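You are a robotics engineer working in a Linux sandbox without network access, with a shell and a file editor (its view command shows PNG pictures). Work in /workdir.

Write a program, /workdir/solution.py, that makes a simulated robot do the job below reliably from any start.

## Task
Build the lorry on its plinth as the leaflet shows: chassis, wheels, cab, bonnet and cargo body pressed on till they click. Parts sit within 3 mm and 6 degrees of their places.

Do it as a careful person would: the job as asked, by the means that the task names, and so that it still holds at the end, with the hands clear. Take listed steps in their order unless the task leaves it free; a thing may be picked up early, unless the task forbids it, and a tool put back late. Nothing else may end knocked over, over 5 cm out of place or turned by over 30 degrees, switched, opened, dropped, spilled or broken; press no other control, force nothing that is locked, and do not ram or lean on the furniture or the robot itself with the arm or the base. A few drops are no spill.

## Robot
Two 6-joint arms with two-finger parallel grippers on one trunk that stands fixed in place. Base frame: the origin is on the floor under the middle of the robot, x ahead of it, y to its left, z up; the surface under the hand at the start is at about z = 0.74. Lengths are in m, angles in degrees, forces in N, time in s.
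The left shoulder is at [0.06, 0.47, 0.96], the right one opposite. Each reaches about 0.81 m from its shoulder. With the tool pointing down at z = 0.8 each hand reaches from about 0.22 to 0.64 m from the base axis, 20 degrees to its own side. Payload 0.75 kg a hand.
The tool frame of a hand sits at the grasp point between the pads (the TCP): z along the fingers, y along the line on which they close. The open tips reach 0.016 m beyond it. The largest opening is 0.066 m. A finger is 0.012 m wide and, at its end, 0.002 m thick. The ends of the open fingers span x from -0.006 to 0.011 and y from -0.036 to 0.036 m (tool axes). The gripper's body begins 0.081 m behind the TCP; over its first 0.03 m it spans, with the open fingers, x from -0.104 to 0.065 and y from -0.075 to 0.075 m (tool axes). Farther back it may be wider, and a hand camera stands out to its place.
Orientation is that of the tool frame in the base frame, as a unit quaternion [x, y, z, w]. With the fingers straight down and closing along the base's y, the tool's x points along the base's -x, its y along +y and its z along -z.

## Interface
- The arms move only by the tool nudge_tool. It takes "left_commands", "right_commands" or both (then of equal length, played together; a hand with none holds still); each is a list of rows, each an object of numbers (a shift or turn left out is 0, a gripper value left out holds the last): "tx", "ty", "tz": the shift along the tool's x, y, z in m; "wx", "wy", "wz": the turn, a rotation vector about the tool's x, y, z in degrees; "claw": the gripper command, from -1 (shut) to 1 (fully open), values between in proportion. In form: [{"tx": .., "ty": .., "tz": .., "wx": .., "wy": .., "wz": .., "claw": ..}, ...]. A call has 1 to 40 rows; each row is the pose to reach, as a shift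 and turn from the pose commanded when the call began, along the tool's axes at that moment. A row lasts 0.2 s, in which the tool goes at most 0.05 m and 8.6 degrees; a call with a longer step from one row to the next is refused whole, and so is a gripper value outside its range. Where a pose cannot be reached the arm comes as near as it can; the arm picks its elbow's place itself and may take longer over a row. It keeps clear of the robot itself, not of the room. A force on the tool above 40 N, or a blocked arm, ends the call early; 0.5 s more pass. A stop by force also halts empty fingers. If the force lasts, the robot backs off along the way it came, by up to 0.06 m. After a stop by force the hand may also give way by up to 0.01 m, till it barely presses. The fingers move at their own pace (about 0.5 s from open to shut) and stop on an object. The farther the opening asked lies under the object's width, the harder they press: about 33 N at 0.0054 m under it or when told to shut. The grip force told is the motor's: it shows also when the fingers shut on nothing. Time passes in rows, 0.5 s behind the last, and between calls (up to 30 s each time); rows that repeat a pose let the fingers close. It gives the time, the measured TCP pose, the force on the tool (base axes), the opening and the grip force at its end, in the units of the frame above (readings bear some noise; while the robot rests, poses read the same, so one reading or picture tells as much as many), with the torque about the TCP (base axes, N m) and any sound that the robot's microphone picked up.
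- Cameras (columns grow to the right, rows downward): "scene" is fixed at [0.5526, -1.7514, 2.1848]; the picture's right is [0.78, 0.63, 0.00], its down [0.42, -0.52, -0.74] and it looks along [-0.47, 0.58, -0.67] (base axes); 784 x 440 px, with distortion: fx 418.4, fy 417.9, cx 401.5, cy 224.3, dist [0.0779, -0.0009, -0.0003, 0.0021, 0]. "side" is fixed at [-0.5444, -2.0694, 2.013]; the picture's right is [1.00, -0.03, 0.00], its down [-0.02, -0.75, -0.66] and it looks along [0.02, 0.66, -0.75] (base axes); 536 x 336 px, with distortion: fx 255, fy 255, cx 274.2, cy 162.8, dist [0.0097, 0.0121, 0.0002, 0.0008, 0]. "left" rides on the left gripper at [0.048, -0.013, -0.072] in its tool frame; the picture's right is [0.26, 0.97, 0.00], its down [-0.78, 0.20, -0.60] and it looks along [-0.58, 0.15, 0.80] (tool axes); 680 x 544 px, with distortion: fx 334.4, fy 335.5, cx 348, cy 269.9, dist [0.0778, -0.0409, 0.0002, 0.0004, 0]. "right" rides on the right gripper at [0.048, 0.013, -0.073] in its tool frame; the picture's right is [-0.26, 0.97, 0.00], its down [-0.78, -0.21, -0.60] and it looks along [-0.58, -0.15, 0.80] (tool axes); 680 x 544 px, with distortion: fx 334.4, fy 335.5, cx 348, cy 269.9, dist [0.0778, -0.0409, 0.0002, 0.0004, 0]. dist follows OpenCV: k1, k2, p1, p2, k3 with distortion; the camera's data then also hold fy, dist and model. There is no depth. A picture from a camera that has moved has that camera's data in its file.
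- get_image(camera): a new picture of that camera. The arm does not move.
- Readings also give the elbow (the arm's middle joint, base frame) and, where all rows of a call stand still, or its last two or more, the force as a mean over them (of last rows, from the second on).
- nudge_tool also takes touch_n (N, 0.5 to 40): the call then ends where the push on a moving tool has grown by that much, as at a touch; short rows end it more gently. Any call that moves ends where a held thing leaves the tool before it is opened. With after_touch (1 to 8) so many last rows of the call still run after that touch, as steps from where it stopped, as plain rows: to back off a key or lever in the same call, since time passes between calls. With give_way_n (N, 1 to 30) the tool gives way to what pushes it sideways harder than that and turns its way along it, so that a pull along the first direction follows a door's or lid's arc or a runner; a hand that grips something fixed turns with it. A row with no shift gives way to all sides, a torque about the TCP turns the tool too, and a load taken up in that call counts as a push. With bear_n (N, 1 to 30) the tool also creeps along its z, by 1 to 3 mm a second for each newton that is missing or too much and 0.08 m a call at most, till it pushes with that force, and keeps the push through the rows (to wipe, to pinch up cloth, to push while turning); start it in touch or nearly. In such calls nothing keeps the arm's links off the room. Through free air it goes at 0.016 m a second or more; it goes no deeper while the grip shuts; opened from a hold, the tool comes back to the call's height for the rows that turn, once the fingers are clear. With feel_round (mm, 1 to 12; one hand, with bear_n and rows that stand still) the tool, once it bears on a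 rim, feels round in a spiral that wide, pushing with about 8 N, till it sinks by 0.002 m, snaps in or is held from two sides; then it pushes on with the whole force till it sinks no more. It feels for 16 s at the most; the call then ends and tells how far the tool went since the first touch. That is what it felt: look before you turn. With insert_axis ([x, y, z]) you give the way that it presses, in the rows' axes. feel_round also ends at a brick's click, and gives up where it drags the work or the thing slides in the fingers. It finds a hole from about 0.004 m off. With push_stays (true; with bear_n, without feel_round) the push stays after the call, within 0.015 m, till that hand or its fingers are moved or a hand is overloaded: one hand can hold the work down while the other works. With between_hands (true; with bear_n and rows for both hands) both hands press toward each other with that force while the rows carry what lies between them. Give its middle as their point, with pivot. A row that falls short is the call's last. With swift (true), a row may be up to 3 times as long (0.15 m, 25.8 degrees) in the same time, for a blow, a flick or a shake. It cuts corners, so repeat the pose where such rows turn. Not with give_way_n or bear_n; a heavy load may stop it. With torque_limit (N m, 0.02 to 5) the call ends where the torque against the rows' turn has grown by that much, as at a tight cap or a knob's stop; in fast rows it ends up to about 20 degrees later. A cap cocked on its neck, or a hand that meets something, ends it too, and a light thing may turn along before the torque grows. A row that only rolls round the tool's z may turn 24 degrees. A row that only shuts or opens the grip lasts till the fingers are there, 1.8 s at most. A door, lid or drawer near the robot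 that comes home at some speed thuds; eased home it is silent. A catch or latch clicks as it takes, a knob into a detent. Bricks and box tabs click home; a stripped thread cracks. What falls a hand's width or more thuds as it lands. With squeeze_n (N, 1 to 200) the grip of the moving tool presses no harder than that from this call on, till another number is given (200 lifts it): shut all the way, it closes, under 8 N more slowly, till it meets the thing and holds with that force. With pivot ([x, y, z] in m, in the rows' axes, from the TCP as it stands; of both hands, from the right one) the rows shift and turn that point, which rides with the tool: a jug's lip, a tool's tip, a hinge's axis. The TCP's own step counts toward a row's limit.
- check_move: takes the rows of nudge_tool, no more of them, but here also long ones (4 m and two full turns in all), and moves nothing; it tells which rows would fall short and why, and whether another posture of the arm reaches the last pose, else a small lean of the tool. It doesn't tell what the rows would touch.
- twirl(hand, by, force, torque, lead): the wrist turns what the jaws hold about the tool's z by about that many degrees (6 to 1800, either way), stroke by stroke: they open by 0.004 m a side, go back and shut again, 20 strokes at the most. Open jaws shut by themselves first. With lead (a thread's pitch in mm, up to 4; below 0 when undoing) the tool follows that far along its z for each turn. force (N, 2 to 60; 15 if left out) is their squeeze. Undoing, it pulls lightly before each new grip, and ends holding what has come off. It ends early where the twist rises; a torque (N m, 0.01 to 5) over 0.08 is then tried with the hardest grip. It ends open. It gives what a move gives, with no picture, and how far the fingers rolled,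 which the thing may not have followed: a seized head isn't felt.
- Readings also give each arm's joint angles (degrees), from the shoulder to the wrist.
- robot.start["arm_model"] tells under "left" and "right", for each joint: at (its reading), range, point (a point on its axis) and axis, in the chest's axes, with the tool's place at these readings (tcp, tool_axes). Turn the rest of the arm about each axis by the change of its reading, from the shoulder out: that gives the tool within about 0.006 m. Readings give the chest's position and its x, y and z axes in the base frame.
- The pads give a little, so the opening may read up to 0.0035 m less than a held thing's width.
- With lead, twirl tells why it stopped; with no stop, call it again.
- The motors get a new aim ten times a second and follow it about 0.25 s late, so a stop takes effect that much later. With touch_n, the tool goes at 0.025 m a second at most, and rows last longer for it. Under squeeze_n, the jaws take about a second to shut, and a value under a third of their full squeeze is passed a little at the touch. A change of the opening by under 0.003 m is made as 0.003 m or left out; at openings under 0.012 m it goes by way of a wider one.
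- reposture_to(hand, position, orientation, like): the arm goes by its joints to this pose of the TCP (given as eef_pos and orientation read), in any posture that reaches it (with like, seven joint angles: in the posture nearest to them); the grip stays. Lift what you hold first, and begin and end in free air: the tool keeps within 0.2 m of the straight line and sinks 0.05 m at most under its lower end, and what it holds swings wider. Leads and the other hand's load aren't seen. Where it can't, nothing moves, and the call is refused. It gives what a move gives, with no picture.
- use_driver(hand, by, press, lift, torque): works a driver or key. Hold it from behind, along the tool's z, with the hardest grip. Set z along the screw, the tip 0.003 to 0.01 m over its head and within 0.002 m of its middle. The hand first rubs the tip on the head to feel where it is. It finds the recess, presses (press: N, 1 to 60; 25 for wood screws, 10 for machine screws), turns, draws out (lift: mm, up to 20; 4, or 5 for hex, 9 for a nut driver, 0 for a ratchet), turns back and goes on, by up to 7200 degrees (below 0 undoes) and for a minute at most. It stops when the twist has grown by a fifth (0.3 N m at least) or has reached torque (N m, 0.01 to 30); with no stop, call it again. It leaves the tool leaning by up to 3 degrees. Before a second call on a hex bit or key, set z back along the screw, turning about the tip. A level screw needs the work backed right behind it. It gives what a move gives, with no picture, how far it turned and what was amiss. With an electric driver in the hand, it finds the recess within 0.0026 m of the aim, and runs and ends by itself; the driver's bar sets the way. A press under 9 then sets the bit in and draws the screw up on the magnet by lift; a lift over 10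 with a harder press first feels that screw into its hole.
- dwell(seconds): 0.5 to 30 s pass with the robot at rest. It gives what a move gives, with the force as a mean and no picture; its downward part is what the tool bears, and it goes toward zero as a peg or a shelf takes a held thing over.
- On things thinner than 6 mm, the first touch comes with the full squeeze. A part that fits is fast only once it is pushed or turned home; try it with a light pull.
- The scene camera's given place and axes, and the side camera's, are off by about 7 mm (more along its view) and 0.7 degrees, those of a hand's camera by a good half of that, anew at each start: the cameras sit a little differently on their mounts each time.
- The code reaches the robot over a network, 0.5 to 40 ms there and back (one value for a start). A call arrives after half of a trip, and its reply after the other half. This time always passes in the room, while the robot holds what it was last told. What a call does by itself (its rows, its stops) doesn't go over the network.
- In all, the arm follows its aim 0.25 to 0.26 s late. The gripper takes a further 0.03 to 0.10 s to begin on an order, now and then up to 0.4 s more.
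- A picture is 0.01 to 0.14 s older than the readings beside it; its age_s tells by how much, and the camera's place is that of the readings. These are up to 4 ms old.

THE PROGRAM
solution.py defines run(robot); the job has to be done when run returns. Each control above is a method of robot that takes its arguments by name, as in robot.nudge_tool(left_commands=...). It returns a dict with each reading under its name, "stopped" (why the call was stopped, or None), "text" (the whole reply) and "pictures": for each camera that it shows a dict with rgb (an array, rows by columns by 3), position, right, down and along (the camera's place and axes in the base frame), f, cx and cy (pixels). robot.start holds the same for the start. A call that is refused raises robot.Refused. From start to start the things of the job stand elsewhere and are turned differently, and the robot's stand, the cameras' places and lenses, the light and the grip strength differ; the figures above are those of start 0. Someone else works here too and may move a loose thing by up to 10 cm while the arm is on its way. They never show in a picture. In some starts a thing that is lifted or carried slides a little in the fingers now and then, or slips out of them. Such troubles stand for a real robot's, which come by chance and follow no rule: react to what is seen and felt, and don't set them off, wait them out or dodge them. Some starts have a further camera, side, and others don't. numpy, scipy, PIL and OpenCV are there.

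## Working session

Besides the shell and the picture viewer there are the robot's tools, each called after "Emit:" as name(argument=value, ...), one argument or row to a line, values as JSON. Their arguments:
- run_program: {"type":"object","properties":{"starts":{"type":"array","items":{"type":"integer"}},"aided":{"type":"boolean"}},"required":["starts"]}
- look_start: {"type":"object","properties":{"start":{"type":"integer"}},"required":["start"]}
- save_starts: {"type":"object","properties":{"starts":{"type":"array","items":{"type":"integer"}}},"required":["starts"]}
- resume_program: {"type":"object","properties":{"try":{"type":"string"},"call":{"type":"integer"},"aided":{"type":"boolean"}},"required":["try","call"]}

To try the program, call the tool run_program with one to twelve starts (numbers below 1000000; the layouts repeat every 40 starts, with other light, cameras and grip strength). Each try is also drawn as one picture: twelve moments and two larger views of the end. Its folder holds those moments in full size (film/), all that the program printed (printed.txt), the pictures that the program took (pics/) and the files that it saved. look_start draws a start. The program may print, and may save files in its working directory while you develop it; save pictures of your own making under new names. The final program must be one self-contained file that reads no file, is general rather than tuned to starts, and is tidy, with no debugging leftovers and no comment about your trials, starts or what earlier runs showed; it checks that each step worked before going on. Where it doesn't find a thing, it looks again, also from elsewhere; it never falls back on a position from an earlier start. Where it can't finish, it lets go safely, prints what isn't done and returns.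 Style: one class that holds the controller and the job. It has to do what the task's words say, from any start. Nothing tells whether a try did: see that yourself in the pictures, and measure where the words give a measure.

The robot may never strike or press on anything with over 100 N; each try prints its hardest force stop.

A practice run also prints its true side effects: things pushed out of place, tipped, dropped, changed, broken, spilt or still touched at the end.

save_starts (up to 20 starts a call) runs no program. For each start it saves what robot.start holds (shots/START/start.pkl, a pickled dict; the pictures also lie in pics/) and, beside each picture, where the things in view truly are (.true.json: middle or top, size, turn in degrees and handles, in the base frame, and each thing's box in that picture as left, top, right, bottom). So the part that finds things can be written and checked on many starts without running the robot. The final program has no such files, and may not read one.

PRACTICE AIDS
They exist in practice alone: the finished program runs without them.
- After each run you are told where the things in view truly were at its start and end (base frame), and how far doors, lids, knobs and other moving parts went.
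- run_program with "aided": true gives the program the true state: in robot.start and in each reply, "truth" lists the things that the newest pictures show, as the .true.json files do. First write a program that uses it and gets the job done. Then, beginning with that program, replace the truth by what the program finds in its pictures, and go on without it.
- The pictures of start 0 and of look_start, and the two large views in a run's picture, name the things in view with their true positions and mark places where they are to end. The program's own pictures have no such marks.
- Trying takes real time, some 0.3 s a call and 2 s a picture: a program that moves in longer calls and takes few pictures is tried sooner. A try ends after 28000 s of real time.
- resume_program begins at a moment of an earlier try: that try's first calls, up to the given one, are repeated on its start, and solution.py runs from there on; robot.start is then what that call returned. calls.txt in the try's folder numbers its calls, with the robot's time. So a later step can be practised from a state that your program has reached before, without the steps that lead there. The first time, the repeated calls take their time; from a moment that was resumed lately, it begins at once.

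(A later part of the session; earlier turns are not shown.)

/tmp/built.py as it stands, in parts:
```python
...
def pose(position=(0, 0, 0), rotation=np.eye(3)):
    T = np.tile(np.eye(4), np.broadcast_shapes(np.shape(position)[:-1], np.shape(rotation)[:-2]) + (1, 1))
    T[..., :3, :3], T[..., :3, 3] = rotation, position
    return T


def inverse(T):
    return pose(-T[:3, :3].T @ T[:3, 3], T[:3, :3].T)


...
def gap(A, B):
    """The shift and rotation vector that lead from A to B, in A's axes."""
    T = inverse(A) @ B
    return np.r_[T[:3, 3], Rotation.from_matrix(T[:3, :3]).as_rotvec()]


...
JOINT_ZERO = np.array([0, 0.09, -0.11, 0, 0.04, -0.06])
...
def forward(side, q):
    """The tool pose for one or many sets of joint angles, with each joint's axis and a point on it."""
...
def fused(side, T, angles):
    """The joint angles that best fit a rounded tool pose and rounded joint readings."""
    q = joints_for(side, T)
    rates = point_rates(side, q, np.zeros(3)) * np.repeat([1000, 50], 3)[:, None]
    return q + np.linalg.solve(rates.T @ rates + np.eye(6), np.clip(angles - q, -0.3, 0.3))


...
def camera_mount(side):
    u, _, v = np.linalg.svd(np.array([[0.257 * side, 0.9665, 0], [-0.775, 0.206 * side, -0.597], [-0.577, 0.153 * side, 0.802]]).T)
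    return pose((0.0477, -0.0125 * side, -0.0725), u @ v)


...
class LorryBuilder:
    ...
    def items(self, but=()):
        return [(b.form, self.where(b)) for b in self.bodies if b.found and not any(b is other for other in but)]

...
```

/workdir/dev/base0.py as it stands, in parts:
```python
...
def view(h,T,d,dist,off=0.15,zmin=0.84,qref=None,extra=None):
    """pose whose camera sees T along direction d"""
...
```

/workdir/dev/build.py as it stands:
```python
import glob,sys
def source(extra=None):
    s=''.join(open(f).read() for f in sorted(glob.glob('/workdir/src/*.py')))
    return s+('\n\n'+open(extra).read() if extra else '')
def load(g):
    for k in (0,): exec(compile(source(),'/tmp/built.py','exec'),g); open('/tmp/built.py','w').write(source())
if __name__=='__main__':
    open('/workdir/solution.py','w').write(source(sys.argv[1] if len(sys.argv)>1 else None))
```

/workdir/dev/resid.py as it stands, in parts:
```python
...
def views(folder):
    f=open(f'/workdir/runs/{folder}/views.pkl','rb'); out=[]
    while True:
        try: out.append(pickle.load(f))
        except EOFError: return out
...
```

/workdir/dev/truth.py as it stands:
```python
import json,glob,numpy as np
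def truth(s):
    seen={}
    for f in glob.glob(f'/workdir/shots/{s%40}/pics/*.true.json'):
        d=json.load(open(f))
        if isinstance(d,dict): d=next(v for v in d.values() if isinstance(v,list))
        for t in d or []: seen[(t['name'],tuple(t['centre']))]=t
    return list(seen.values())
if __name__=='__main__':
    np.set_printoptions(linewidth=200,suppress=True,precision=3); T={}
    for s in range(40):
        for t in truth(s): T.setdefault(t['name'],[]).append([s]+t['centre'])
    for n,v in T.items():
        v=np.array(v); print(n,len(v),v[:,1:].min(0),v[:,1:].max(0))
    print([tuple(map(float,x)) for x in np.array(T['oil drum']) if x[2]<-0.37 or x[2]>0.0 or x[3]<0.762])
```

```bash
cd /workdir && cat src/f_find.py; cat dev/harness.py dev/t_job.py dev/snap.py dev/mk.sh dev/t_servo.py
```

```text
    # ------------------------------------------------------------ finding things

    def match_slab(self, view, body, paint, around, radius):
        """The place near a point where a flat rectangular body covers the most of its colour in a view."""
        cell, half = 0.005, np.linalg.norm(body.form.high[:2]) + 0.005
        count, inner = 2 * int((half + radius) / cell) + 1, 2 * int(half / cell) + 1
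        ground = (pixel_grid((0, 0), (count, count), 1) - count // 2) * cell + around[:2]
        points = apply(inverse(self.camera(view)), np.c_[ground, np.full(len(ground), TABLE + 0.01)])
        uv = pixels(view, points)
        seen = sample(view.tones, uv.reshape(count, count, 2)).reshape(-1, 3)
        hit = cast(self.scene(view)[0][1:5], np.zeros(3), unit(points))
        chroma = np.linalg.norm((seen - view.cast - TONES[PAINTS.index(paint)])[:, 1:], axis=1)
        votes = np.clip((0.16 - chroma) * 20, -1, 1) * (usable(view, uv) & (hit.item < 0) & (points[:, 2] > 0.05))
        best = None
        for yaw in np.arange(-12, 13, 1.5):
            local = np.abs((pixel_grid((0, 0), (inner, inner), 1) - inner // 2) * cell @ turn(Z, yaw)[:2, :2])
            beyond = (local - body.form.high[:2]).max(1)
            template = np.where(beyond < 0, 0.3 + (beyond > -0.025), -1.0 * (beyond < 0.02))
            scores = cv2.matchTemplate(np.float32(votes).reshape(count, -1), np.float32(template).reshape(inner, -1), cv2.TM_CCORR)
            _, score, _, at = cv2.minMaxLoc(scores)
            if best is None or score > best[0]:
                best = score, pose(np.r_[around[:2] + (np.array(at) - len(scores) // 2) * cell, TABLE], turn(Z, yaw))
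        return best[1]

    def refit(self, views, schedule):
        """Calibrates the views' arms afresh on the mats and the plinth."""
        cameras = [self.camera(view) for view in views]
        for view, camera in zip(views, cameras):
            k = slice(view.arm.slot, view.arm.slot + 18)
            view.arm.calibration[:], self.covariance[k], self.covariance[:, k] = 0, 0, 0
            self.covariance[k, k] = np.diag(CALIBRATION ** 2)
            view.error = gap(self.tool(view.arm, view.q), camera @ inverse(view.arm.mount))
        for body in self.bodies:
            self.doubt(body, (40, 40, 0.1), (0.02, 0.02, 5))
        self.adjust(views, schedule)

    def find_mat(self, arm):
        """Looks at an arm's mat from several sides, which also shows how far the arm's readings are off."""
        mat, views, mirror = self.add_body(arm.name + ' mat'), [], np.array([1, arm.side, 1])
        target = np.array([0.44, 0.06 + 0.28 * arm.side, TABLE])
        for offset, along, distance, turned in MAT_VIEWS:
            self.face(arm, target + offset * mirror, along * mirror, distance, turned)
            view = self.look(arm)
            place = self.match_slab(view, mat, 'mat', target, 0.16 if not views else 0.07 if len(views) < 3 else 0.02)
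            if not views:
                mat.T, mat.found = place, True
            tool = self.tool(arm, view.q)
            view.error = gap(tool, mat.T @ inverse(place) @ tool) * (len(views) < 3)
            views.append(view)
            if len(views) <= 3:
                self.refit(views, WIDEST_FIT)
            target = mat.T[:3, 3]
            self.table, self.leaflet = ((form, pose((target[0], 0, TABLE))) for form, _ in (self.table, self.leaflet))
        self.refit(views, WIDE_FIT)
        self.mats.append(mat)
        self.park(arm)
        return views

    def survey(self):
        """Finds the mats and the plinth; returns the views."""
        for arm in self.arms:
            self.park(arm)
        views = self.find_mat(self.left)
        self.mats[0].found = False
        views += self.find_mat(self.right)
        self.mats[0].found = True
        self.plinth = self.add_body('plinth')
        between = (self.mats[0].T + self.mats[1].T)[:3, 3] / 2
        self.plinth.T, self.plinth.found = self.match_slab(views[len(MAT_VIEWS) - 1], self.plinth, 'slate', between, 0.05), True
        self.refit(views, WIDEST_FIT)
        return views

    def ground(self, places):
        """The height of the table, mat or plinth at each of many places."""
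        height = np.full(len(places), TABLE)
        for slab in self.mats + [self.plinth]:
            over = (np.abs((places[:, :2] - slab.T[:2, 3]) @ slab.T[:2, :2]) < slab.form.high[:2]).all(1)
            height[over] = TABLE + slab.form.highs[0, 2]
        return height

    def mask(self, view, body=None):
        """Notes where a view shows bare backdrop, or strikes one more body out of that."""
        rays = sight(view, pixel_grid((0, 0), view.size, 2))
        items, owners = self.scene(view)
        if body:
            view.open &= cast([item for item, owner in zip(items, owners) if owner is body], np.zeros(3), rays).item < 0
            return
        hit = cast(items + [(self.leaflet[0], inverse(self.camera(view)) @ self.leaflet[1])], np.zeros(3), rays)
        slabs = [k for k, owner in enumerate(owners) if any(owner is slab for slab in self.mats + [self.plinth])]
        view.open = np.isin(hit.item, [0] + slabs)
        view.backdrop = np.maximum(plausibility(view, hit.paint, 1.7) + 0.8, -2.6)

    def guesses(self, body, looks, places):
        """The likeliest ways in which a part lies at one of the places, by the colours in the views."""
        form, random, count = body.form, np.random.default_rng(0), 12000
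        turns, heights = map(np.array, zip(*form.rests))
        leans = int(form.size < LARGE)

        def poses(g):
            """Rows of x, y, yaw, rest and whether it leans on a slab's edge, as middles and turns."""
            rest, arm = g[:, 3].astype(int), 0.3 * form.size * g[:, 4:]
            levels = np.array([self.ground(g[:, :2] + arm * way) for way in ((0, 1), (0, -1), (-1, 0), (1, 0))])
            lean = Rotation.from_rotvec(np.c_[(levels[::2] - levels[1::2]).T * 2 / form.size, np.zeros(len(g))]).as_matrix()
            return np.c_[g[:, :2], levels.mean(0) + heights[rest]], lean @ about(Z, g[:, 2]) @ turns[rest]

        points = np.c_[places, self.ground(places) + 0.012]
        hints = [sample(cv2.blur(maps.max(0), (5, 5)), pixels(view, apply(inverse(camera), points))[:, None] / 2).ravel()
                 for view, maps, camera in looks]
        odds = np.mean(hints, 0) ** 2 + 1e-4
        g = np.c_[places[random.choice(len(places), count, p=odds / odds.sum())], random.uniform(0, 360, count),
                  random.integers(0, len(turns), count), random.integers(0, 1 + leans, count)]
        for detail, keep, jitter in ((30, 120, 0.12), (60, 60, 0.06), (60, 30, 0.03), (150, 16, 0.015), (150, 12, 0.008), (150, 5 + 3 * leans, 0)):
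            middles, turned = poses(g)
            order = np.argsort(-sum(support(*look, form, middles, turned, detail) for look in looks) * (1 + 0.12 * (g[:, 3] == 0)))
            g = g[order[distinct(body.kind, form.size, middles[order], turned[order], keep)]]
            if jitter:
                spread = np.array([form.size, form.size, 110, 0, 0]) * jitter
                g = np.vstack([g, np.c_[g[:, :4], leans - g[:, 4]]] + [g + random.normal(size=g.shape) * spread for _ in range(30)])
        return [pose(middle, R) @ pose(-centre(form)) for middle, R in zip(*poses(g))]

    def rate(self, body, looks, T):
        """Fits a part from a guessed pose, and rates the result by its colours and edges."""
        body.parent, body.T, body.found, large = None, T, True, body.form.size > LARGE
        self.doubt(body, *(((6, 6, 0.1), (0.05, 0.05, 6)) if large else ((4, 4, 2), (5, 5, 8))))
        self.adjust([look[0] for look in looks], WIDE_FIT if large else FINE_FIT, only=body)
        colours = sum(coverage(view, maps, body.form, inverse(camera) @ body.T) for view, maps, camera in looks) / 12
        rating = max(colours, 0) * min(body.score / 0.55, 1) + (body.score - 0.3) * body.seen
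        return Record(rating=rating * (1 + 0.02 * body.T[2, 2]), colours=colours, score=body.score, seen=body.seen, T=body.T)

    def identify(self, body, views, places=None, T=None):
        """Finds how a part lies, at one of the places or near a pose; returns the ratings of all distinct ways."""
        form, looks = body.form, [(view, evidence(view, body.form), self.camera(view)) for view in views]
        fits = [self.rate(body, looks, guess) for guess in ([T] if places is None else self.guesses(body, looks, places))]
        best = max(fits, key=lambda fit: fit.rating).T
        if places is not None:
            middle, variants = apply(best, centre(form)), best[:3, :3] @ QUARTER_TURNS
            variants = variants[(variants[:, 2] @ np.array([R[2] for R, _ in form.rests]).T).max(1) > 0.85]
            middles = np.tile(middle, (len(variants), 1))
            colours = sum(support(*look, form, middles, variants) for look in looks)
            likely = [k for k in np.argsort(-colours) if colours[k] > 0.6 * colours.max() or variants[k, 2, 2] > 0.85]
            turns = np.concatenate([[best[:3, :3]], variants[likely]])
            for k in distinct(body.kind, form.size, np.zeros((len(turns), 3)), turns, 8)[1:]:
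                fits.append(self.rate(body, looks, pose(middle, turns[k]) @ pose(-centre(form))))
        fits.sort(key=lambda fit: -fit.rating)
        poses = np.array([fit.T @ pose(centre(form)) for fit in fits])
        body.T, body.score, body.seen = fits[0].T, fits[0].score, fits[0].seen
        self.doubt(body, (2, 2, 1.5), (3, 3, 4))
        return [fits[k] for k in distinct(body.kind, form.size, poses[:, :3, 3], poses[:, :3, :3], 4)]

    def places(self, around, radius):
        """Points on the table near a place."""
        grid = pixel_grid(around[:2] - radius, around[:2] + radius, 0.004)
        return grid[np.abs(grid[:, 0] - self.table[1][0, 3]) < 0.195]

    def judge(self, body, fits, margin):
        """Keeps a part as found if its best fit is good, and as sure if no other comes near."""
        body.found = fits[0].score > 0.35 and fits[0].colours > 0
        body.sure = body.found and (len(fits) == 1 or fits[1].rating < margin * fits[0].rating)

    def find_parts(self, views):
        """Finds the parts of the leaflet's steps on and around the mats, the large ones first."""
        self.parts = [self.add_body(kind) for kind, *_ in STEPS]
        for view in views:
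            self.mask(view)
        for index in FINDING_ORDER:
            body, side = self.parts[index], int(index in ON_RIGHT_MAT)
            mat, own = self.mats[side], [view for view in views if view.arm is self.arms[side]]
            if index in STANDS:
                place, angle = STANDS[index]
                fits = self.identify(body, own, T=mat.T @ pose(np.array(place) / 1000, turn(X, angle)))
            else:
                fits = self.identify(body, own, self.places(mat.T[:3, 3], 0.26))
            self.judge(body, fits, 0.88)
            for view in views:
                self.mask(view, body)

    def look_round(self, spot, distance):
        """Views of a spot from three sides, taken with the nearer free hand."""
        arm = self.left if spot[1] > 0 else self.right
        arm, views = self.other(arm) if arm.held else arm, []
        if not self.other(arm).held:
            self.park(self.other(arm))
        self.open_to(arm, FULL_OPENING)
        for along, turned in SPOT_VIEWS:
            self.face(arm, spot, np.array(along) * [1, arm.side, 1], distance, turned)
            views.append(self.observe(arm, WIDE_FIT))
            self.mask(views[-1])
        return views

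    def locate(self, body):
        """Looks for a part where it was last, then all over the table, and makes sure of it from close by."""
        self.attach(body, None)
        last = np.r_[self.middle(body)[:2], TABLE + 0.02]
        for spot, radius in [(last, 0.14)] + [(slab.T[:3, 3], 0.28) for slab in self.mats + [self.plinth]]:
            if not body.found:
                views = self.look_round(spot, 0.2 + 0.7 * radius)
                self.judge(body, self.identify(body, views, self.places(spot, radius)), 0)
            if body.found:
                spot = self.middle(body)
                body.hidden = True
                views = self.look_round(spot, 0.13 + 0.6 * body.form.size)
                body.hidden = False
                self.judge(body, self.identify(body, views, self.places(spot, 0.02)), np.inf)
            if body.sure:
                return
        raise Setback('the ' + body.kind + ' is nowhere to be seen')
import pickle, time, traceback
np.set_printoptions(precision=1, suppress=True, linewidth=200)
class Logged:
    def __init__(s, robot, log): s.robot, s.log, s.start, s.Refused, s.n, s.t, s.calls = robot, log, robot.start, robot.Refused, 0, 0, []
    def __getattr__(s, name):
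        def call(**k):
            r = getattr(s.robot, name)(**k); s.n += 1
            if name == 'get_image':
                s.picture = r['pictures'][k['camera']]
                if 'heard' in r['text']: s.log('  #%d image %s' % (s.n, r['text']))
                return r
            s.t = r.get('time', s.t)
            hands = [h for h in ('left', 'right') if h + '_commands' in k or k.get('hand') == h]
            s.calls.append((s.n, name, k, {a: b for a, b in r.items() if a != 'pictures'}))
            extra = [l for l in r['text'].splitlines() if not l.startswith(('time', 'left', 'right', 'chest'))]
            s.log('  #%d %s %s %s' % (s.n, name[:6], ' '.join('%s n%d %s F%s w%.1f g%.0f' % (h[0], len(k.get(h + '_commands', [])),
                  np.array([k[h + '_commands'][-1][a] * 1e3 for a in ('tx', 'ty', 'tz')]) if h + '_commands' in k else '', np.array(r[h + '_force']), r[h + '_gripper_width'] * 1e3, r[h + '_grip_force']) for h in hands),
                  {a: b for a, b in k.items() if a not in ('left_commands', 'right_commands', 'position', 'orientation', 'like', 'hand')} or '') + ' | '.join(extra))
            return r
        return call
class Dev(LorryBuilder):
    def __init__(s, robot):
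        s.file = open('log.txt', 'w'); s.k = 0; s.tag = 'survey'; s.store = open('views.pkl', 'wb')
        super().__init__(Logged(robot, s.write))
    def write(s, text): s.file.write(text + '\n'); s.file.flush()
    def note(s, text, v=None):
        s.write('%5.0f %s: %s %s' % (s.robot.t, s.tag, text, '' if v is None else '%s %s' % (v[:3] * 1e3, np.degrees(v[3:]))))
    def setback(s, e):
        s.note('SETBACK %r' % e); s.write(''.join(traceback.format_tb(e.__traceback__)[-4:]) if not isinstance(e, Setback) else '    at ' + '>'.join(f.name for f in traceback.extract_tb(e.__traceback__)))
    def judge(s, body, fits, margin):
        super().judge(body, fits, margin)
        s.note('judge %s found %s sure %s at %s up %s | ' % (body.kind, body.found, body.sure, s.middle(body) * 1e3, np.round(body.T[2, :3] * 10)) + ' '.join('%.0f(c%.0f s%.2f n%d)' % (f.rating, f.colours, f.score, f.seen) for f in fits))
    def shove(s, slab, goal):
        s.note('shove ' + slab.kind, gap(slab.T, goal)); super().shove(slab, goal); s.note('shoved', gap(goal, slab.T))
    def snapshot(s):
        return dict(bodies=[(b.kind, b.T.copy(), b.found, None if b.parent is None else getattr(b.parent, 'name', 'plinth')) for b in s.bodies],
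                    cal=[a.calibration.copy() for a in s.arms], reply={k: v for k, v in s.reply.items() if k != 'pictures'}, cov=np.float32(s.covariance.diagonal()))
    def look(s, arm):
        view = super().look(arm); s.k += 1; view.k = s.k
        pic = dict(s.robot.picture)
        pic['rgb'] = s.robot.n; pickle.dump((arm.name, pic, s.snapshot(), s.tag), s.store); s.store.flush()
        return view
    def observe(s, arm, *a, **k):
        before = {id(b): s.where(b) for b in s.bodies}; tool = s.tool(arm)
        view = super().observe(arm, *a, **k)
        items, owners = s.scene(view); im = np.ascontiguousarray((255 * np.clip(view.rgb / 255, 0, 1) ** 0.75).astype(np.uint8)[..., ::-1])
        e = outline(view, items, [i for i, o in enumerate(owners) if o is not None], 4.0)
        for (u, v), i in zip(e.uv, e.item): im[int(v + .5), int(u + .5)] = (0, 255, 255) if owners[i] is arm.held else (255, 0, 255)
        cv2.putText(im, '%d %s' % (s.k, s.tag), (5, 535), 0, 0.7, (0, 255, 0), 2); cv2.imwrite('ov%03d.jpg' % s.k, im, [1, 85])
        s.write('  look %d tool moved %s ' % (s.k, gap(tool, s.tool(arm))[:3] * 1e3) + ' '.join('%s:%.2f/%d' % (b.kind[:4], b.score, b.seen) for b in s.bodies if b.found and b.seen > 40))
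        return view
    def finish(s):
        pickle.dump(s.robot.calls, open('calls.pkl', 'wb'))
def run(robot):
    b = Dev(robot)
    try:
        b.build()
    except Exception:
        b.write(traceback.format_exc()); print(traceback.format_exc()[-300:])
    b.finish()
"""offline: load a logged view (vNNN.pkl) with the state that the program had before it"""
from replay import *
_B={}
def load(folder,k):
    f=open(f'/workdir/runs/{folder}/views.pkl','rb')
    for _ in range(k): name,pic,snap,tag=pickle.load(f)
    files=sorted((p for p in glob.glob(f'/workdir/runs/{folder}/pics/*.png') if '/000_' not in p),key=lambda p:int(os.path.basename(p).split('_')[0]))
    pic['rgb']=cv2.imread(files[k-1])[...,::-1].copy()
    class R:
        start=snap['reply']
        def get_image(s,camera): return {'pictures':{camera:pic}}
    if 'b' not in _B: _B['b']=LorryBuilder(R())
    b=_B['b']; b.robot=R(); b.read(R.start); b.bodies=[]; b.covariance=np.eye(36)
    for a in b.arms: a.held=None
    for kind,T,found,parent in snap['bodies']:
        x=b.add_body(kind); x.T,x.found=T.copy(),found; x.fitted=parent=='plinth'; x.sure=found
        x.parent=None if parent is None else b.bodies[2] if parent=='plinth' else getattr(b,parent)
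        if parent in('left','right'): x.parent.held=x
    b.mats,b.plinth,b.parts=b.bodies[:2],b.bodies[2] if len(b.bodies)>2 else None,b.bodies[3:]
    b.covariance=np.float64(snap['cov']); b.covariance=np.diag(b.covariance) if b.covariance.ndim==1 else b.covariance
    for a,c in zip(b.arms,snap['cal']): a.calibration=c.copy()
    b.table,b.leaflet=((form,pose((b.mats[0].T[0,3],0,TABLE))) for form,_ in (b.table,b.leaflet))
    arm=getattr(b,name)
    return b,arm,b.look(arm),tag
#!/bin/sh
# builds solution.py = src + harness + given test
cat /workdir/dev/harness.py "$1" > /tmp/t2.py && python3 /workdir/dev/build.py /tmp/t2.py && python3 -m py_compile /workdir/solution.py
def run(robot):
    b = Dev(robot)
    for arm in b.arms: b.park(arm)
    random = np.random.default_rng(int(abs(robot.start['left_eef_pos'][0] * 1e4 + robot.start['right_eef_pos'][1] * 1e4)))
    HALF = np.array([0.2, 1.1, 0.25, 0.22, 0.35, 0.25]); RATE = np.array([.12, .045, .12, .12, .12, .12]); P = np.array([0, 0, 0.03]); out = []
    def tip(arm, q): return apply(forward(arm.side, q).tool, P)
    def absolute(arm, c):
        arm.command = forward(arm.side, c).tool
        b.read(b.robot.reposture_to(hand=arm.name, position=arm.command[:3, 3].tolist(), like=np.insert(c + JOINT_ZERO, 2, 0).tolist(), orientation=Rotation.from_matrix(arm.command[:3, :3]).as_quat().tolist()))
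    arm = b.left
    for trial in range(16):
        variant = trial % 4
        while not variant:
            az, reach = random.uniform(-25, 5), random.uniform(0.46, 0.6)
            T = pose(np.array([0.06, 0.47 * arm.side, 0.9]) + turn(Z, az * arm.side) @ X * reach, turn(Z, az * arm.side) @ turn(X, random.uniform(-20, 20)) @ turn(Y, 180 - random.uniform(0, 30)) @ turn(Z, random.uniform(-100, 100)))
            if joint_room(joints_for(arm.side, pose(Z * 0.02) @ T)) > 12: break
        b.follow(arm, [joints_for(arm.side, pose(Z * 0.02 + random.normal(size=3) * 0.002) @ T)])
        b.follow(arm, b.line(arm, T), 0.4); b.follow(arm, b.line(arm, T), 0.4)
        target, mid, last, rows, extra = apply(T, P), b.lead(arm, arm.q[None], np.zeros((1, 6)))[0], arm.q, [], np.zeros(6)
        for k in range(32):
            J = point_rates(arm.side, arm.q, P)[:3]; err = target - tip(arm, arm.q); lateral = np.linalg.norm(err[:2])
            want = np.r_[err[:2], -0.0002 if k < 8 else -0.0012 * np.clip(1.3 - lateral / 0.0006, 0.1, 1)]
            w = np.array([0.5, 1.0, 0.3, 1, 1, 0.01]); dq = w ** 2 * (J.T @ np.linalg.solve(J * w ** 2 @ J.T, want))
            moved = np.abs(arm.q - last) > 0.07; last = arm.q
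            if variant < 2:
                extra = np.where(moved, 0.5 * extra, extra) + dq * [0.2, 0.8, 0.2, 0.2, 0.2, 0.2]
                u = np.clip(dq / 0.1, -1, 1) * HALF * 0.5 + extra; u[1] = HALF[1] * 0.8 + extra[1]
            else:
                extra = np.where(moved | (extra * dq < 0), 0, extra) + dq * [0.4, 0.8, 0.4, 0.4, 0.4, 0.4]
                u = np.clip(dq / 0.05, -1, 1) * HALF * 0.45 + extra; u[1] = HALF[1] * 0.8 + extra[1]
            rows.append(np.r_[-err, arm.q, u, b.robot.t])
            try:
                absolute(arm, arm.q + mid + u) if variant % 2 else b.drive([(arm, [forward(arm.side, arm.q + mid + u).tool])])
            except robot.Refused as e:
                b.note('refused %s' % e)
        out.append((variant, arm.side, np.array(rows), arm.lag.copy()))
        pickle.dump(out, open('servo.pkl', 'wb'))
    b.finish()
```

```bash
cd /workdir && cat dev/replay.py | head -30; ls shots | head -3; ls shots/0 2>/dev/null; cat > dev/mount.py <<'E'
from replay import *
for name,side in (('left',1),('right',-1)):
    G=[]
    for s in range(40):
        st=pickle.load(open(f'/workdir/shots/{s}/start.pkl','rb'))
        p=st['pictures'][name]
        u,_,v=np.linalg.svd(np.array([p[a] for a in('right','down','along')],float).T)
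        C=pose(p['position'],u@v)
        T=pose(st[name+'_eef_pos'],Rotation.from_quat(st[name+'_orientation']).as_matrix())
        q=fused(side,T,np.delete(st[name+'_joint angles'],2)-JOINT_ZERO)
        F=forward(side,q).tool
        G.append(np.r_[gap(F,C@inverse(camera_mount(side))),gap(F,T)])
    G=np.array(G)*np.tile([1e3]*3+[57.3]*3,2)
    np.set_printoptions(precision=2,suppress=True,linewidth=200)
    print(name,G.mean(0),G.std(0),sep='\n')
E
cd dev && OMP_NUM_THREADS=1 python3 mount.py
```

```text
"""offline: rebuild the survey state from a run's raw.pkl"""
import pickle,glob,os,sys,time
sys.path.insert(0,'/workdir/dev')
import build; build.load(globals())
from truth import truth
np.set_printoptions(precision=2,suppress=True,linewidth=200)
RUNS={int(d.split('start')[1]):d for d in sorted(glob.glob('/workdir/runs/009_start*')+glob.glob('/workdir/runs/01[0-3]_start*')) if os.path.exists(d+'/raw.pkl')}
def replay(start,folder=None):
    raw=pickle.load(open((folder or RUNS[start])+'/raw.pkl','rb'))
    class R:
        start=raw[0][2]
        def get_image(s,camera):
            c,p,r=raw.pop(0); assert c==camera; b.read(r); return {'pictures':{c:p}}
    b=LorryBuilder(R()); b.face=lambda *a,**k:None; b.park=lambda *a,**k:None
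    return b,b.survey()
def overlay(b,view,scale=1,only=None,crop=None):
    items,owners=b.scene(view)
    im=cv2.resize(np.clip(view.rgb,0,255).astype(np.uint8),None,fx=scale,fy=scale,interpolation=cv2.INTER_CUBIC)
    ch=[i for i,o in enumerate(owners) if o is not None and (only is None or any(o is x for x in only))]
    if ch:
        e=outline(view,items,ch,2.0)
        for u,v in (e.uv+.5)*scale-.5: cv2.circle(im,(int(round(u)),int(round(v))),0,(255,0,255),-1)
    return im
def sheet(ims,cols,name):
    h=max(i.shape[0] for i in ims); w=max(i.shape[1] for i in ims)
    ims=[cv2.copyMakeBorder(i,0,h-i.shape[0],0,w-i.shape[1],0) for i in ims]
    ims+= [np.zeros_like(ims[0])]*(-len(ims)%cols)
    cv2.imwrite(name,np.vstack([np.hstack(ims[k:k+cols]) for k in range(0,len(ims),cols)])[...,::-1])
def crop(b,view,body,size=300,dots=True,pad=1.25):
    P=apply(inverse(b.camera(view))@b.where(body),np.vstack(body.form.corners)); uv=pixels(view,P); c=(uv.min(0)+uv.max(0))/2; h=np.ptp(uv,axis=0).max()/2*pad+4
0
1
10
pics
start.pkl
left
[ 0.63 -0.21 -0.22 -0.01  0.02  0.06  0.   -0.    0.   -0.02 -0.02  0.01]
[0.43 0.37 0.2  0.06 0.06 0.05 0.01 0.01 0.01 0.03 0.04 0.02]
right
[ 0.65  0.34 -0.88 -0.02  0.   -0.05  0.   -0.01  0.   -0.02 -0.03 -0.01]
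[0.3  0.26 0.3  0.05 0.06 0.06 0.01 0.01 0.01 0.03 0.04 0.02]
```

```bash
cd /workdir && cat > dev/mount.py <<'E'
from replay import *
np.set_printoptions(precision=2,suppress=True,linewidth=200)
def rec(st,p,name,side):
    u,_,v=np.linalg.svd(np.array([p[a] for a in('right','down','along')],float).T)
    C=pose(p['position'],u@v)@inverse(camera_mount(side))
    T=pose(st[name+'_eef_pos'],Rotation.from_quat(st[name+'_orientation']).as_matrix())
    q=np.delete(st[name+'_joint angles'],2)-JOINT_ZERO
    F=forward(side,q).tool
    return np.r_[gap(F,T),gap(F,C),gap(T,C)]*np.tile([1e3]*3+[57.3]*3,3),q
for name,side in (('left',1),('right',-1)):
    G=[];Q=[]
    for s in range(40):
        st=pickle.load(open(f'/workdir/shots/{s}/start.pkl','rb'))
        g,q=rec(st,st['pictures'][name],name,side); G.append(g);Q.append(q)
    G=np.array(G);Q=np.array(Q)
    print(name,G.mean(0).reshape(3,6),G.std(0).reshape(3,6),sep='\n')
    A=np.c_[np.ones(40),Q-Q.mean(0)]
    r=G[:,12:]-A@np.linalg.lstsq(A,G[:,12:],rcond=None)[0]; print('resid',r.std(0))
    for g,q in list(zip(G,Q))[:8]: print(q,g[12:])
print(st.keys(), {k:v for k,v in st['pictures']['left'].items() if k!='rgb'})
E
cd dev && OMP_NUM_THREADS=1 python3 mount.py
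```

```text
left
[[-0.04 -0.01  0.01 -0.03 -0.04  0.03]
 [ 0.59 -0.22 -0.21 -0.03  0.    0.08]
 [ 0.63 -0.21 -0.22  0.    0.04  0.05]]
[[0.22 0.21 0.29 0.04 0.07 0.06]
 [0.46 0.42 0.34 0.06 0.07 0.06]
 [0.43 0.37 0.2  0.06 0.08 0.05]]
resid [0.39 0.31 0.19 0.06 0.07 0.05]
[  7.1  -12.89 117.71  -0.1   75.76   7.06] [-0.   -0.24 -0.29  0.   -0.05  0.1 ]
[ 22.8  -14.49 109.01   0.1   85.96  22.76] [ 0.23 -0.31  0.11  0.03  0.06  0.02]
[  2.5  -10.29 115.01   0.1   75.76   2.46] [ 0.19 -0.77 -0.38 -0.09  0.04  0.16]
[ 11.5  -21.99 115.21   0.    87.26  11.56] [ 1.07 -0.24 -0.33 -0.    0.01  0.11]
[ 15.1   -1.29 102.11   0.1   79.86  15.06] [ 0.41  0.21 -0.02 -0.08  0.06  0.05]
[ 23.6  -11.29 107.41   0.    84.46  23.56] [ 1.41 -0.27 -0.17  0.11 -0.    0.08]
[ 31.9   -6.19 103.31   0.    83.46  31.96] [ 0.14 -0.3  -0.57 -0.04  0.13  0.05]
[  3.2  -10.89  98.41   0.    93.06   3.16] [ 0.83  0.07 -0.1   0.01  0.14  0.02]
right
[[-0.02 -0.07 -0.   -0.01 -0.03 -0.02]
 [ 0.63  0.28 -0.89 -0.   -0.   -0.06]
 [ 0.65  0.35 -0.88  0.    0.03 -0.04]]
[[0.26 0.27 0.29 0.05 0.07 0.05]
 [0.36 0.29 0.38 0.06 0.07 0.07]
 [0.3  0.26 0.3  0.06 0.07 0.06]]
resid [0.29 0.25 0.29 0.05 0.07 0.05]
[63.4  34.11 48.31  0.   98.36 63.26] [ 0.59  0.32 -0.91  0.08 -0.02 -0.01]
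[-19.9    6.01 106.61   0.    69.46 -19.84] [-0.27 -0.18  0.21  0.06  0.1  -0.08]
[65.9  46.91 37.71  0.1  96.36 65.76] [ 0.86  0.08 -0.9  -0.03 -0.01  0.03]
[65.6  45.11 41.01  0.   94.86 65.46] [ 0.67  0.48 -0.56  0.02  0.05 -0.04]
[ 61.9   26.91  51.51   0.   102.26  61.86] [ 0.49  0.27 -0.55 -0.04 -0.02 -0.06]
[66.3  49.71 32.21  0.   98.86 66.16] [ 0.96  0.44 -1.15  0.09  0.05 -0.06]
[ 57.4   44.71  35.11   0.1  101.06  57.36] [ 1.35  0.2  -0.4   0.12  0.12 -0.03]
[-14.2    5.81 106.61   0.    69.56 -14.04] [ 0.46  0.2  -0.62 -0.03 -0.01 -0.07]
dict_keys(['stopped', 'text', 'time', 'left_eef_pos', 'left_orientation', 'left_force', 'left_ft_torque', 'left_gripper_width', 'left_grip_force', 'left_joint angles', 'left_elbow', 'right_eef_pos', 'right_orientation', 'right_force', 'right_ft_torque', 'right_gripper_width', 'right_grip_force', 'right_joint angles', 'right_elbow', 'chest position', 'chest axes', 'pictures', 'arm_model']) {'position': array([0.29, 0.33, 1.06]), 'right': array([-0.26,  0.97,  0.01]), 'down': array([0.78, 0.2 , 0.59]), 'along': array([ 0.57,  0.16, -0.81]), 'f': 334.4, 'cx': 348.0, 'cy': 269.9, 'fy': 335.5, 'dist': array([ 0.08, -0.04,  0.  ,  0.  ,  0.  ]), 'model': 'radial', 'age_s': 0.023}
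```

```bash
cd /workdir && cat > dev/mount2.py <<'E'
from replay import *
np.set_printoptions(precision=2,suppress=True,linewidth=200)
for folder in sys.argv[1:]:
  f=open(f'/workdir/runs/{folder}/views.pkl','rb'); out={'left':[],'right':[]}
  st=pickle.load(open(f'/workdir/shots/{folder.split("start")[1]}/start.pkl','rb'))
  def rec(st,p,name,side):
    u,_,v=np.linalg.svd(np.array([p[a] for a in('right','down','along')],float).T)
    C=pose(p['position'],u@v)@inverse(camera_mount(side))
    T=pose(st[name+'_eef_pos'],Rotation.from_quat(st[name+'_orientation']).as_matrix())
    q=fused(side,T,np.delete(st[name+'_joint angles'],2)-JOINT_ZERO)
    F=forward(side,q).tool
    return gap(F,C)*([1e3]*3+[57.3]*3),q,F
  for name,side in (('left',1),('right',-1)): print(folder,name,'start',rec(st,st['pictures'][name],name,side)[0])
  while True:
    try: name,pic,snap,tag=pickle.load(f)
    except Exception: break
    side=1 if name=='left' else -1
    g,q,F=rec(snap['reply'],pic,name,side); out[name].append(np.r_[g,q,pic['rgb'],F[:3,:3]@g[:3]])
  for name in out:
    G=np.array(out[name]); print(name,len(G),'mean',G[:,:6].mean(0),'std',G[:,:6].std(0),'world std',G[:,13:].std(0))
  if len(sys.argv)==2:
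    for r in out['left'][:40]: print(r[:6],r[6:12].round(0),r[12])
E
cd dev && OMP_NUM_THREADS=1 python3 mount2.py 013_start5; OMP_NUM_THREADS=1 python3 mount2.py 013_start2 013_start7 013_start3
```

```text
013_start5 left start [ 1.41 -0.28 -0.18  0.02  0.05  0.05]
013_start5 right start [ 0.97  0.43 -1.15  0.01  0.03 -0.04]
left 104 mean [ 0.84 -0.34 -0.36  0.    0.02  0.06] std [0.55 0.54 0.24 0.06 0.08 0.05] world std [0.51 0.48 0.23]
right 28 mean [ 0.76  0.19 -0.96 -0.02  0.02 -0.05] std [0.63 0.57 0.19 0.06 0.06 0.05] world std [0.55 0.5  0.34]
[ 0.98 -0.72 -0.01  0.05  0.08  0.05] [ 31. -11.  99.  -5.  93.   2.] 4.0
[ 0.6   0.09 -0.39 -0.13 -0.05 -0.  ] [-37. -33. 143.  52.  63.  94.] 6.0
[ 0.25 -0.42 -0.85 -0.02 -0.07  0.07] [  57.  -25.  136.  -42.   68. -107.] 9.0
[ 1.49 -0.51 -0.38  0.03  0.09  0.08] [  2.   7. 105.   9.  69.  -1.] 11.0
[ 1.44 -0.59  0.19 -0.    0.11  0.05] [ 3. 14. 98. 10. 93.  3.] 13.0
[ 0.71 -1.08 -0.3   0.11  0.01  0.03] [ 36. -12. 116.   4.  62. -48.] 15.0
[ 1.44 -0.4  -0.35  0.03  0.1   0.05] [ 29.  22. 108.   3.  50.  30.] 33.0
[ 1.21 -0.4  -0.1   0.06 -0.01  0.1 ] [ 29.  25. 108.   3.  47.  31.] 36.0
[ 1.37 -0.4  -0.61  0.07  0.08  0.09] [ 29.  28. 109.   3.  43.  30.] 38.0
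[ 1.4  -0.11 -0.27  0.05  0.11  0.09] [46. 37. 80.  3. 63. 43.] 42.0
[ 1.51 -0.28 -0.11  0.03  0.08  0.09] [46. 38. 81.  3. 61. 43.] 47.0
[ 1.26 -0.43 -0.52  0.06  0.09  0.05] [46. 38. 82.  3. 61. 43.] 52.0
[ 1.43 -0.34 -0.31 -0.    0.08  0.07] [46. 38. 82.  3. 60. 42.] 58.0
[ 1.49 -0.3  -0.43  0.    0.11  0.07] [46. 39. 81.  3. 61. 43.] 64.0
[ 1.48 -0.22 -0.35  0.02  0.06  0.04] [46. 34. 79.  3. 67. 42.] 67.0
[ 0.48  0.6  -0.18 -0.12  0.02  0.03] [ -9.   7. 131.   1.  55.  83.] 70.0
[ 0.74  0.65 -0.19 -0.06  0.05  0.08] [ -8.  11. 133.   1.  50.  85.] 73.0
[ 0.43  0.59 -0.03 -0.11  0.03  0.02] [ -8.  14. 135.   0.  45.  85.] 77.0
[ 0.96  0.4  -0.05 -0.05  0.02  0.04] [ 43.  29. 104.  14.  59. 123.] 81.0
[ 0.54  0.4  -0.09 -0.07  0.03  0.06] [ 44.  30. 102.  15.  60. 124.] 84.0
[ 0.74  0.49 -0.13 -0.07  0.06  0.06] [ 44.  30. 102.  15.  60. 123.] 86.0
[ 0.82  0.46 -0.32 -0.1   0.03  0.06] [ 45.  32.  99.  15.  61. 125.] 90.0
[ 0.56  0.45  0.   -0.1   0.05  0.09] [ 46.  31.  99.  14.  61. 126.] 105.0
[ 0.69  0.59 -0.28 -0.01  0.04  0.08] [ 44.  28.  96.  13.  68. 126.] 108.0
[ 0.62  0.44 -0.19 -0.1   0.02  0.11] [-11.  23. 108.   8.  67.  78.] 115.0
[ 0.75  0.39 -0.03 -0.07  0.02  0.03] [-11.  24. 111.   8.  62.  78.] 117.0
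[ 0.64 -0.08 -0.41  0.11 -0.01  0.08] [-11.  26. 113.   9.  58.  78.] 119.0
[ 0.66  0.5  -0.53 -0.05  0.    0.16] [ 31.  43.  76.  11.  58. 113.] 123.0
[ 0.99  0.58 -0.34 -0.08  0.02  0.03] [ 32.  44.  74.  11.  59. 115.] 128.0
[ 0.73  0.39 -0.28 -0.13  0.04  0.09] [ 32.  44.  74.  11.  59. 115.] 133.0
[ 0.51  0.53 -0.27 -0.11 -0.   -0.03] [ 33.  45.  72.  11.  60. 117.] 137.0
[ 0.58  0.52 -0.46 -0.12  0.04  0.04] [ 34.  46.  71.  11.  60. 117.] 153.0
[ 0.7   0.45 -0.22 -0.09  0.02  0.05] [ 33.  41.  71.  10.  65. 117.] 156.0
[ 1.43 -0.45 -0.38  0.03  0.12  0.06] [33. 34. 94. 26. 60. 39.] 189.0
[ 1.76  0.14  0.03 -0.02  0.12  0.06] [33. 38. 94. 26. 57. 38.] 192.0
[ 1.3   0.38 -0.22 -0.04  0.08  0.  ] [29. 39. 84. 27. 60. 77.] 237.0
[ 0.78  0.35 -0.25 -0.08 -0.05 -0.09] [29. 42. 85. 28. 56. 76.] 242.0
[ 1.14 -0.96 -0.64  0.1  -0.01  0.06] [44. 55. 33.  5. 94. 30.] 266.0
[ 1.55 -0.76  0.14  0.02  0.08  0.  ] [27. 41. 69. 39. 69.  1.] 268.0
[-0.23 -0.31 -0.85 -0.04 -0.06  0.07] [  57.   55.   40.  -26.   86. -132.] 270.0Traceback (most recent call last):
  File "/workdir/dev/mount2.py", line 4, in <module>
    f=open(f'/workdir/runs/{folder}/views.pkl','rb'); out={'left':[],'right':[]}
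FileNotFoundError: [Errno 2] No such file or directory: '/workdir/runs/013_start2/views.pkl'
```

```bash
cd /workdir
ls -d runs/016* | head -12; cat > dev/f16.py <<'E'
import pickle,glob,numpy as np
np.set_printoptions(precision=1,suppress=True,linewidth=220)
for d in sorted(glob.glob('/workdir/runs/016*'))[:3]:
    calls=pickle.load(open(d+'/calls.pkl','rb'))
    seq=[];cur=[]
    for n,name,k,r in calls:
        if name=='nudge_tool' and len(k.get('left_commands',[]))==1: cur.append(r['left_force'])
        elif cur: seq.append(np.array(cur)); cur=[]
    print(d,len(seq))
    for s in seq[1:6:2]: print(' z',s[:,2]); print(' x',s[:,0])
    a=np.vstack([s-s[:6].mean(0) for s in seq if len(s)>20]); print('dev from first 6: std',a.std(0),'max',np.abs(a).max(0),'abs mean',np.vstack(seq).mean(0),np.vstack(seq).std(0))
E
python3 dev/f16.py
```

```text
runs/016_start17
runs/016_start28
runs/016_start5
/workdir/runs/016_start17 8
 z [-0.5 -0.3  0.8 -0.2  0.9  0.9  1.3  0.7  1.5  0.4 -0.4  1.1  1.4  1.   1.   0.9  0.5  0.3  0.2  0.4  1.4 -0.7 -0.5  1.1  0.3  0.3 -0.1  0.8  0.7 -0.2  0.9 -1.2]
 x [-2.4 -2.2 -2.7 -0.7  0.6 -0.9  1.6  1.8  1.4 -0.1 -2.  -0.7  0.2 -1.9 -0.7 -0.6 -2.  -3.6 -0.1 -1.   1.1 -1.9 -3.6 -2.4 -3.1 -2.3 -3.4 -4.1 -3.1 -3.3 -2.2 -4.2]
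 z [ 0.5 -0.3  0.9 -0.1 -0.7 -0.3 -0.4 -0.1  0.1  1.1  1.   0.4  0.7  0.8  0.7  0.9  0.8  0.6 -0.4  0.7  1.1  0.7  1.6  1.2  0.7  0.4  0.1  0.4  0.6 -0.8  0.   0.2]
 x [-2.2 -2.3 -0.4 -3.9 -3.4 -3.3 -2.7 -3.1 -2.5 -2.2 -2.5 -3.9 -1.5 -0.7 -0.9  0.   1.1 -1.3 -1.  -2.8 -1.5 -0.4 -0.4 -0.1 -1.8 -1.3 -0.6 -3.4 -0.9 -3.7 -2.9 -2.1]
 z [ 1.5 -1.  -0.5  0.2  0.   1.3 -0.2 -0.9  1.   0.7 -0.8  0.6  0.3  0.7  0.2  0.2  1.1  2.   1.8  1.4  0.7  1.3 -0.8 -0.6  0.7  0.   0.4 -0.3  1.1  0.1 -0.4 -0.4]
 x [ 0.9 -7.2 -7.3 -2.5 -3.4  1.3 -6.3 -7.9  2.4  3.1 -8.1 -2.1 -2.3 -2.6 -1.7 -1.7  2.4  3.   2.   1.8  0.5 -4.7 -6.5 -6.9 -3.1 -3.  -7.  -5.6 -2.9 -6.7 -6.9 -6.9]
dev from first 6: std [2.4 0.8 0.8] max [6.4 2.8 2.4] abs mean [-1.4  0.3  0.5] [2.4 0.7 0.8]
/workdir/runs/016_start28 8
 z [ 0.3  0.7 -0.3  1.7  0.5 -0.8 -0.5  1.1  1.1  0.6  1.3  2.2  1.7  1.2  1.   0.8  0.8  0.7  0.1  1.3  1.   0.2  1.3  0.6  0.4  0.5  1.3  1.4  1.1  0.9  1.   1.5]
 x [ 0.9 -1.9 -2.  -0.4 -0.3 -2.9 -1.8 -2.8 -1.6 -0.6 -0.5  0.2  1.5  1.3 -0.5 -0.3 -1.9 -1.1 -1.8 -1.1 -0.7 -2.2 -1.2 -1.5 -1.6 -1.  -1.3 -0.5 -1.7  1.2  0.4 -0.2]
 z [ 1.4  1.   0.   1.4  0.8  0.7  0.2  0.2  0.   0.   0.3  0.5  0.9 -0.4  0.6  0.7 -0.8  0.2  0.7  1.2  1.4  1.2  0.8  0.8  1.1  0.4  0.2  1.   0.6  0.4  0.6  0.6]
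 x [-0.5 -2.2 -1.5 -1.9  0.1 -2.2 -1.  -2.6 -2.5 -2.8 -1.8 -0.9 -1.3 -3.7 -2.8 -1.4 -2.1 -1.9 -1.2 -0.7 -0.9  0.   0.  -0.6 -2.9 -3.1 -3.5 -3.2 -1.9 -4.  -2.9 -2.7]
 z [ 0.7  0.1  0.6  0.7  0.7  1.2  1.7  0.3  2.   0.5 -0.6  0.6  0.2  1.1  0.6 -0.2  0.3  0.9  0.  -0.2  0.9  1.3  1.3  1.1  1.3  1.4  0.   0.4  0.5  0.7  1.2  0.6]
 x [-0.9 -1.1 -1.  -1.2 -1.5 -1.7  0.1  2.4  1.3 -2.3 -4.7 -1.2 -1.9 -2.2 -1.2 -1.7 -1.3 -1.1 -2.1 -3.3 -1.8 -2.4 -0.7 -1.  -0.7 -1.2 -1.2 -3.1 -0.8  0.5 -0.7 -0.6]
dev from first 6: std [1.4 0.6 0.7] max [4.3 1.8 2.6] abs mean [-1.1  0.2  0.7] [1.3 0.6 0.6]
/workdir/runs/016_start5 8
 z [-0.2  0.6  0.1  0.6  0.1 -1.   0.2  2.2  1.1  0.8  1.  -0.7  0.9  0.7  0.6  0.7  1.8  0.2  1.2  1.1 -0.2  0.8  0.3 -0.4 -0.3  0.6 -0.4  0.   0.8  0.3  0.3  0.3]
 x [-1.3  0.5 -0.8  0.5 -2.3 -0.9 -1.3 -0.8 -1.7 -1.1  0.2 -3.1 -1.1 -1.3 -0.6 -1.5  0.3  0.8  0.6  1.  -1.  -2.  -2.5 -1.  -3.8 -2.5 -4.  -0.6  0.1 -1.  -0.4  0.8]
 z [ 0.1 -0.5  0.3  0.3  0.3  0.6  0.6  1.2  0.1  0.5  0.7  0.2  0.1  0.   0.5  0.1  0.5  1.  -0.3  0.6  0.2  0.4  0.   0.5  0.8  1.9  0.6  0.6  1.3  0.3  0.3  0.4]
 x [-3.  -3.5 -3.2 -3.5 -4.3 -0.4 -0.5 -0.8  0.  -3.  -3.4 -2.7 -3.3 -4.6 -4.4 -2.2 -1.2 -0.9 -1.3 -1.8 -3.1 -3.7 -1.9 -2.8 -2.  -1.5 -1.3 -1.   0.5  1.2 -1.9 -2.7]
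 z [ 0.4 -0.7 -0.2 -0.2  0.8  0.1  1.4  1.1  0.6  1.6  0.4  1.5  1.2  0.6  0.4  1.7  0.4  1.5  1.6  1.4  1.7  1.1  0.   0.6  0.9  1.1  0.3  0.   0.   1.2  0.8 -0.1]
 x [-2.4 -1.2 -2.  -2.5 -2.  -2.6 -2.6 -1.  -0.7 -1.3 -0.6 -2.1  0.9  0.3  0.6  2.1  2.3  0.1 -0.2  0.2  0.1  1.2  0.8  0.6  0.2  1.4 -3.5 -0.8 -0.7  0.8 -2.7 -1.2]
dev from first 6: std [1.6 0.5 0.6] max [4.9 1.5 2.2] abs mean [-1.2  0.1  0.6] [1.6 0.5 0.6]
```

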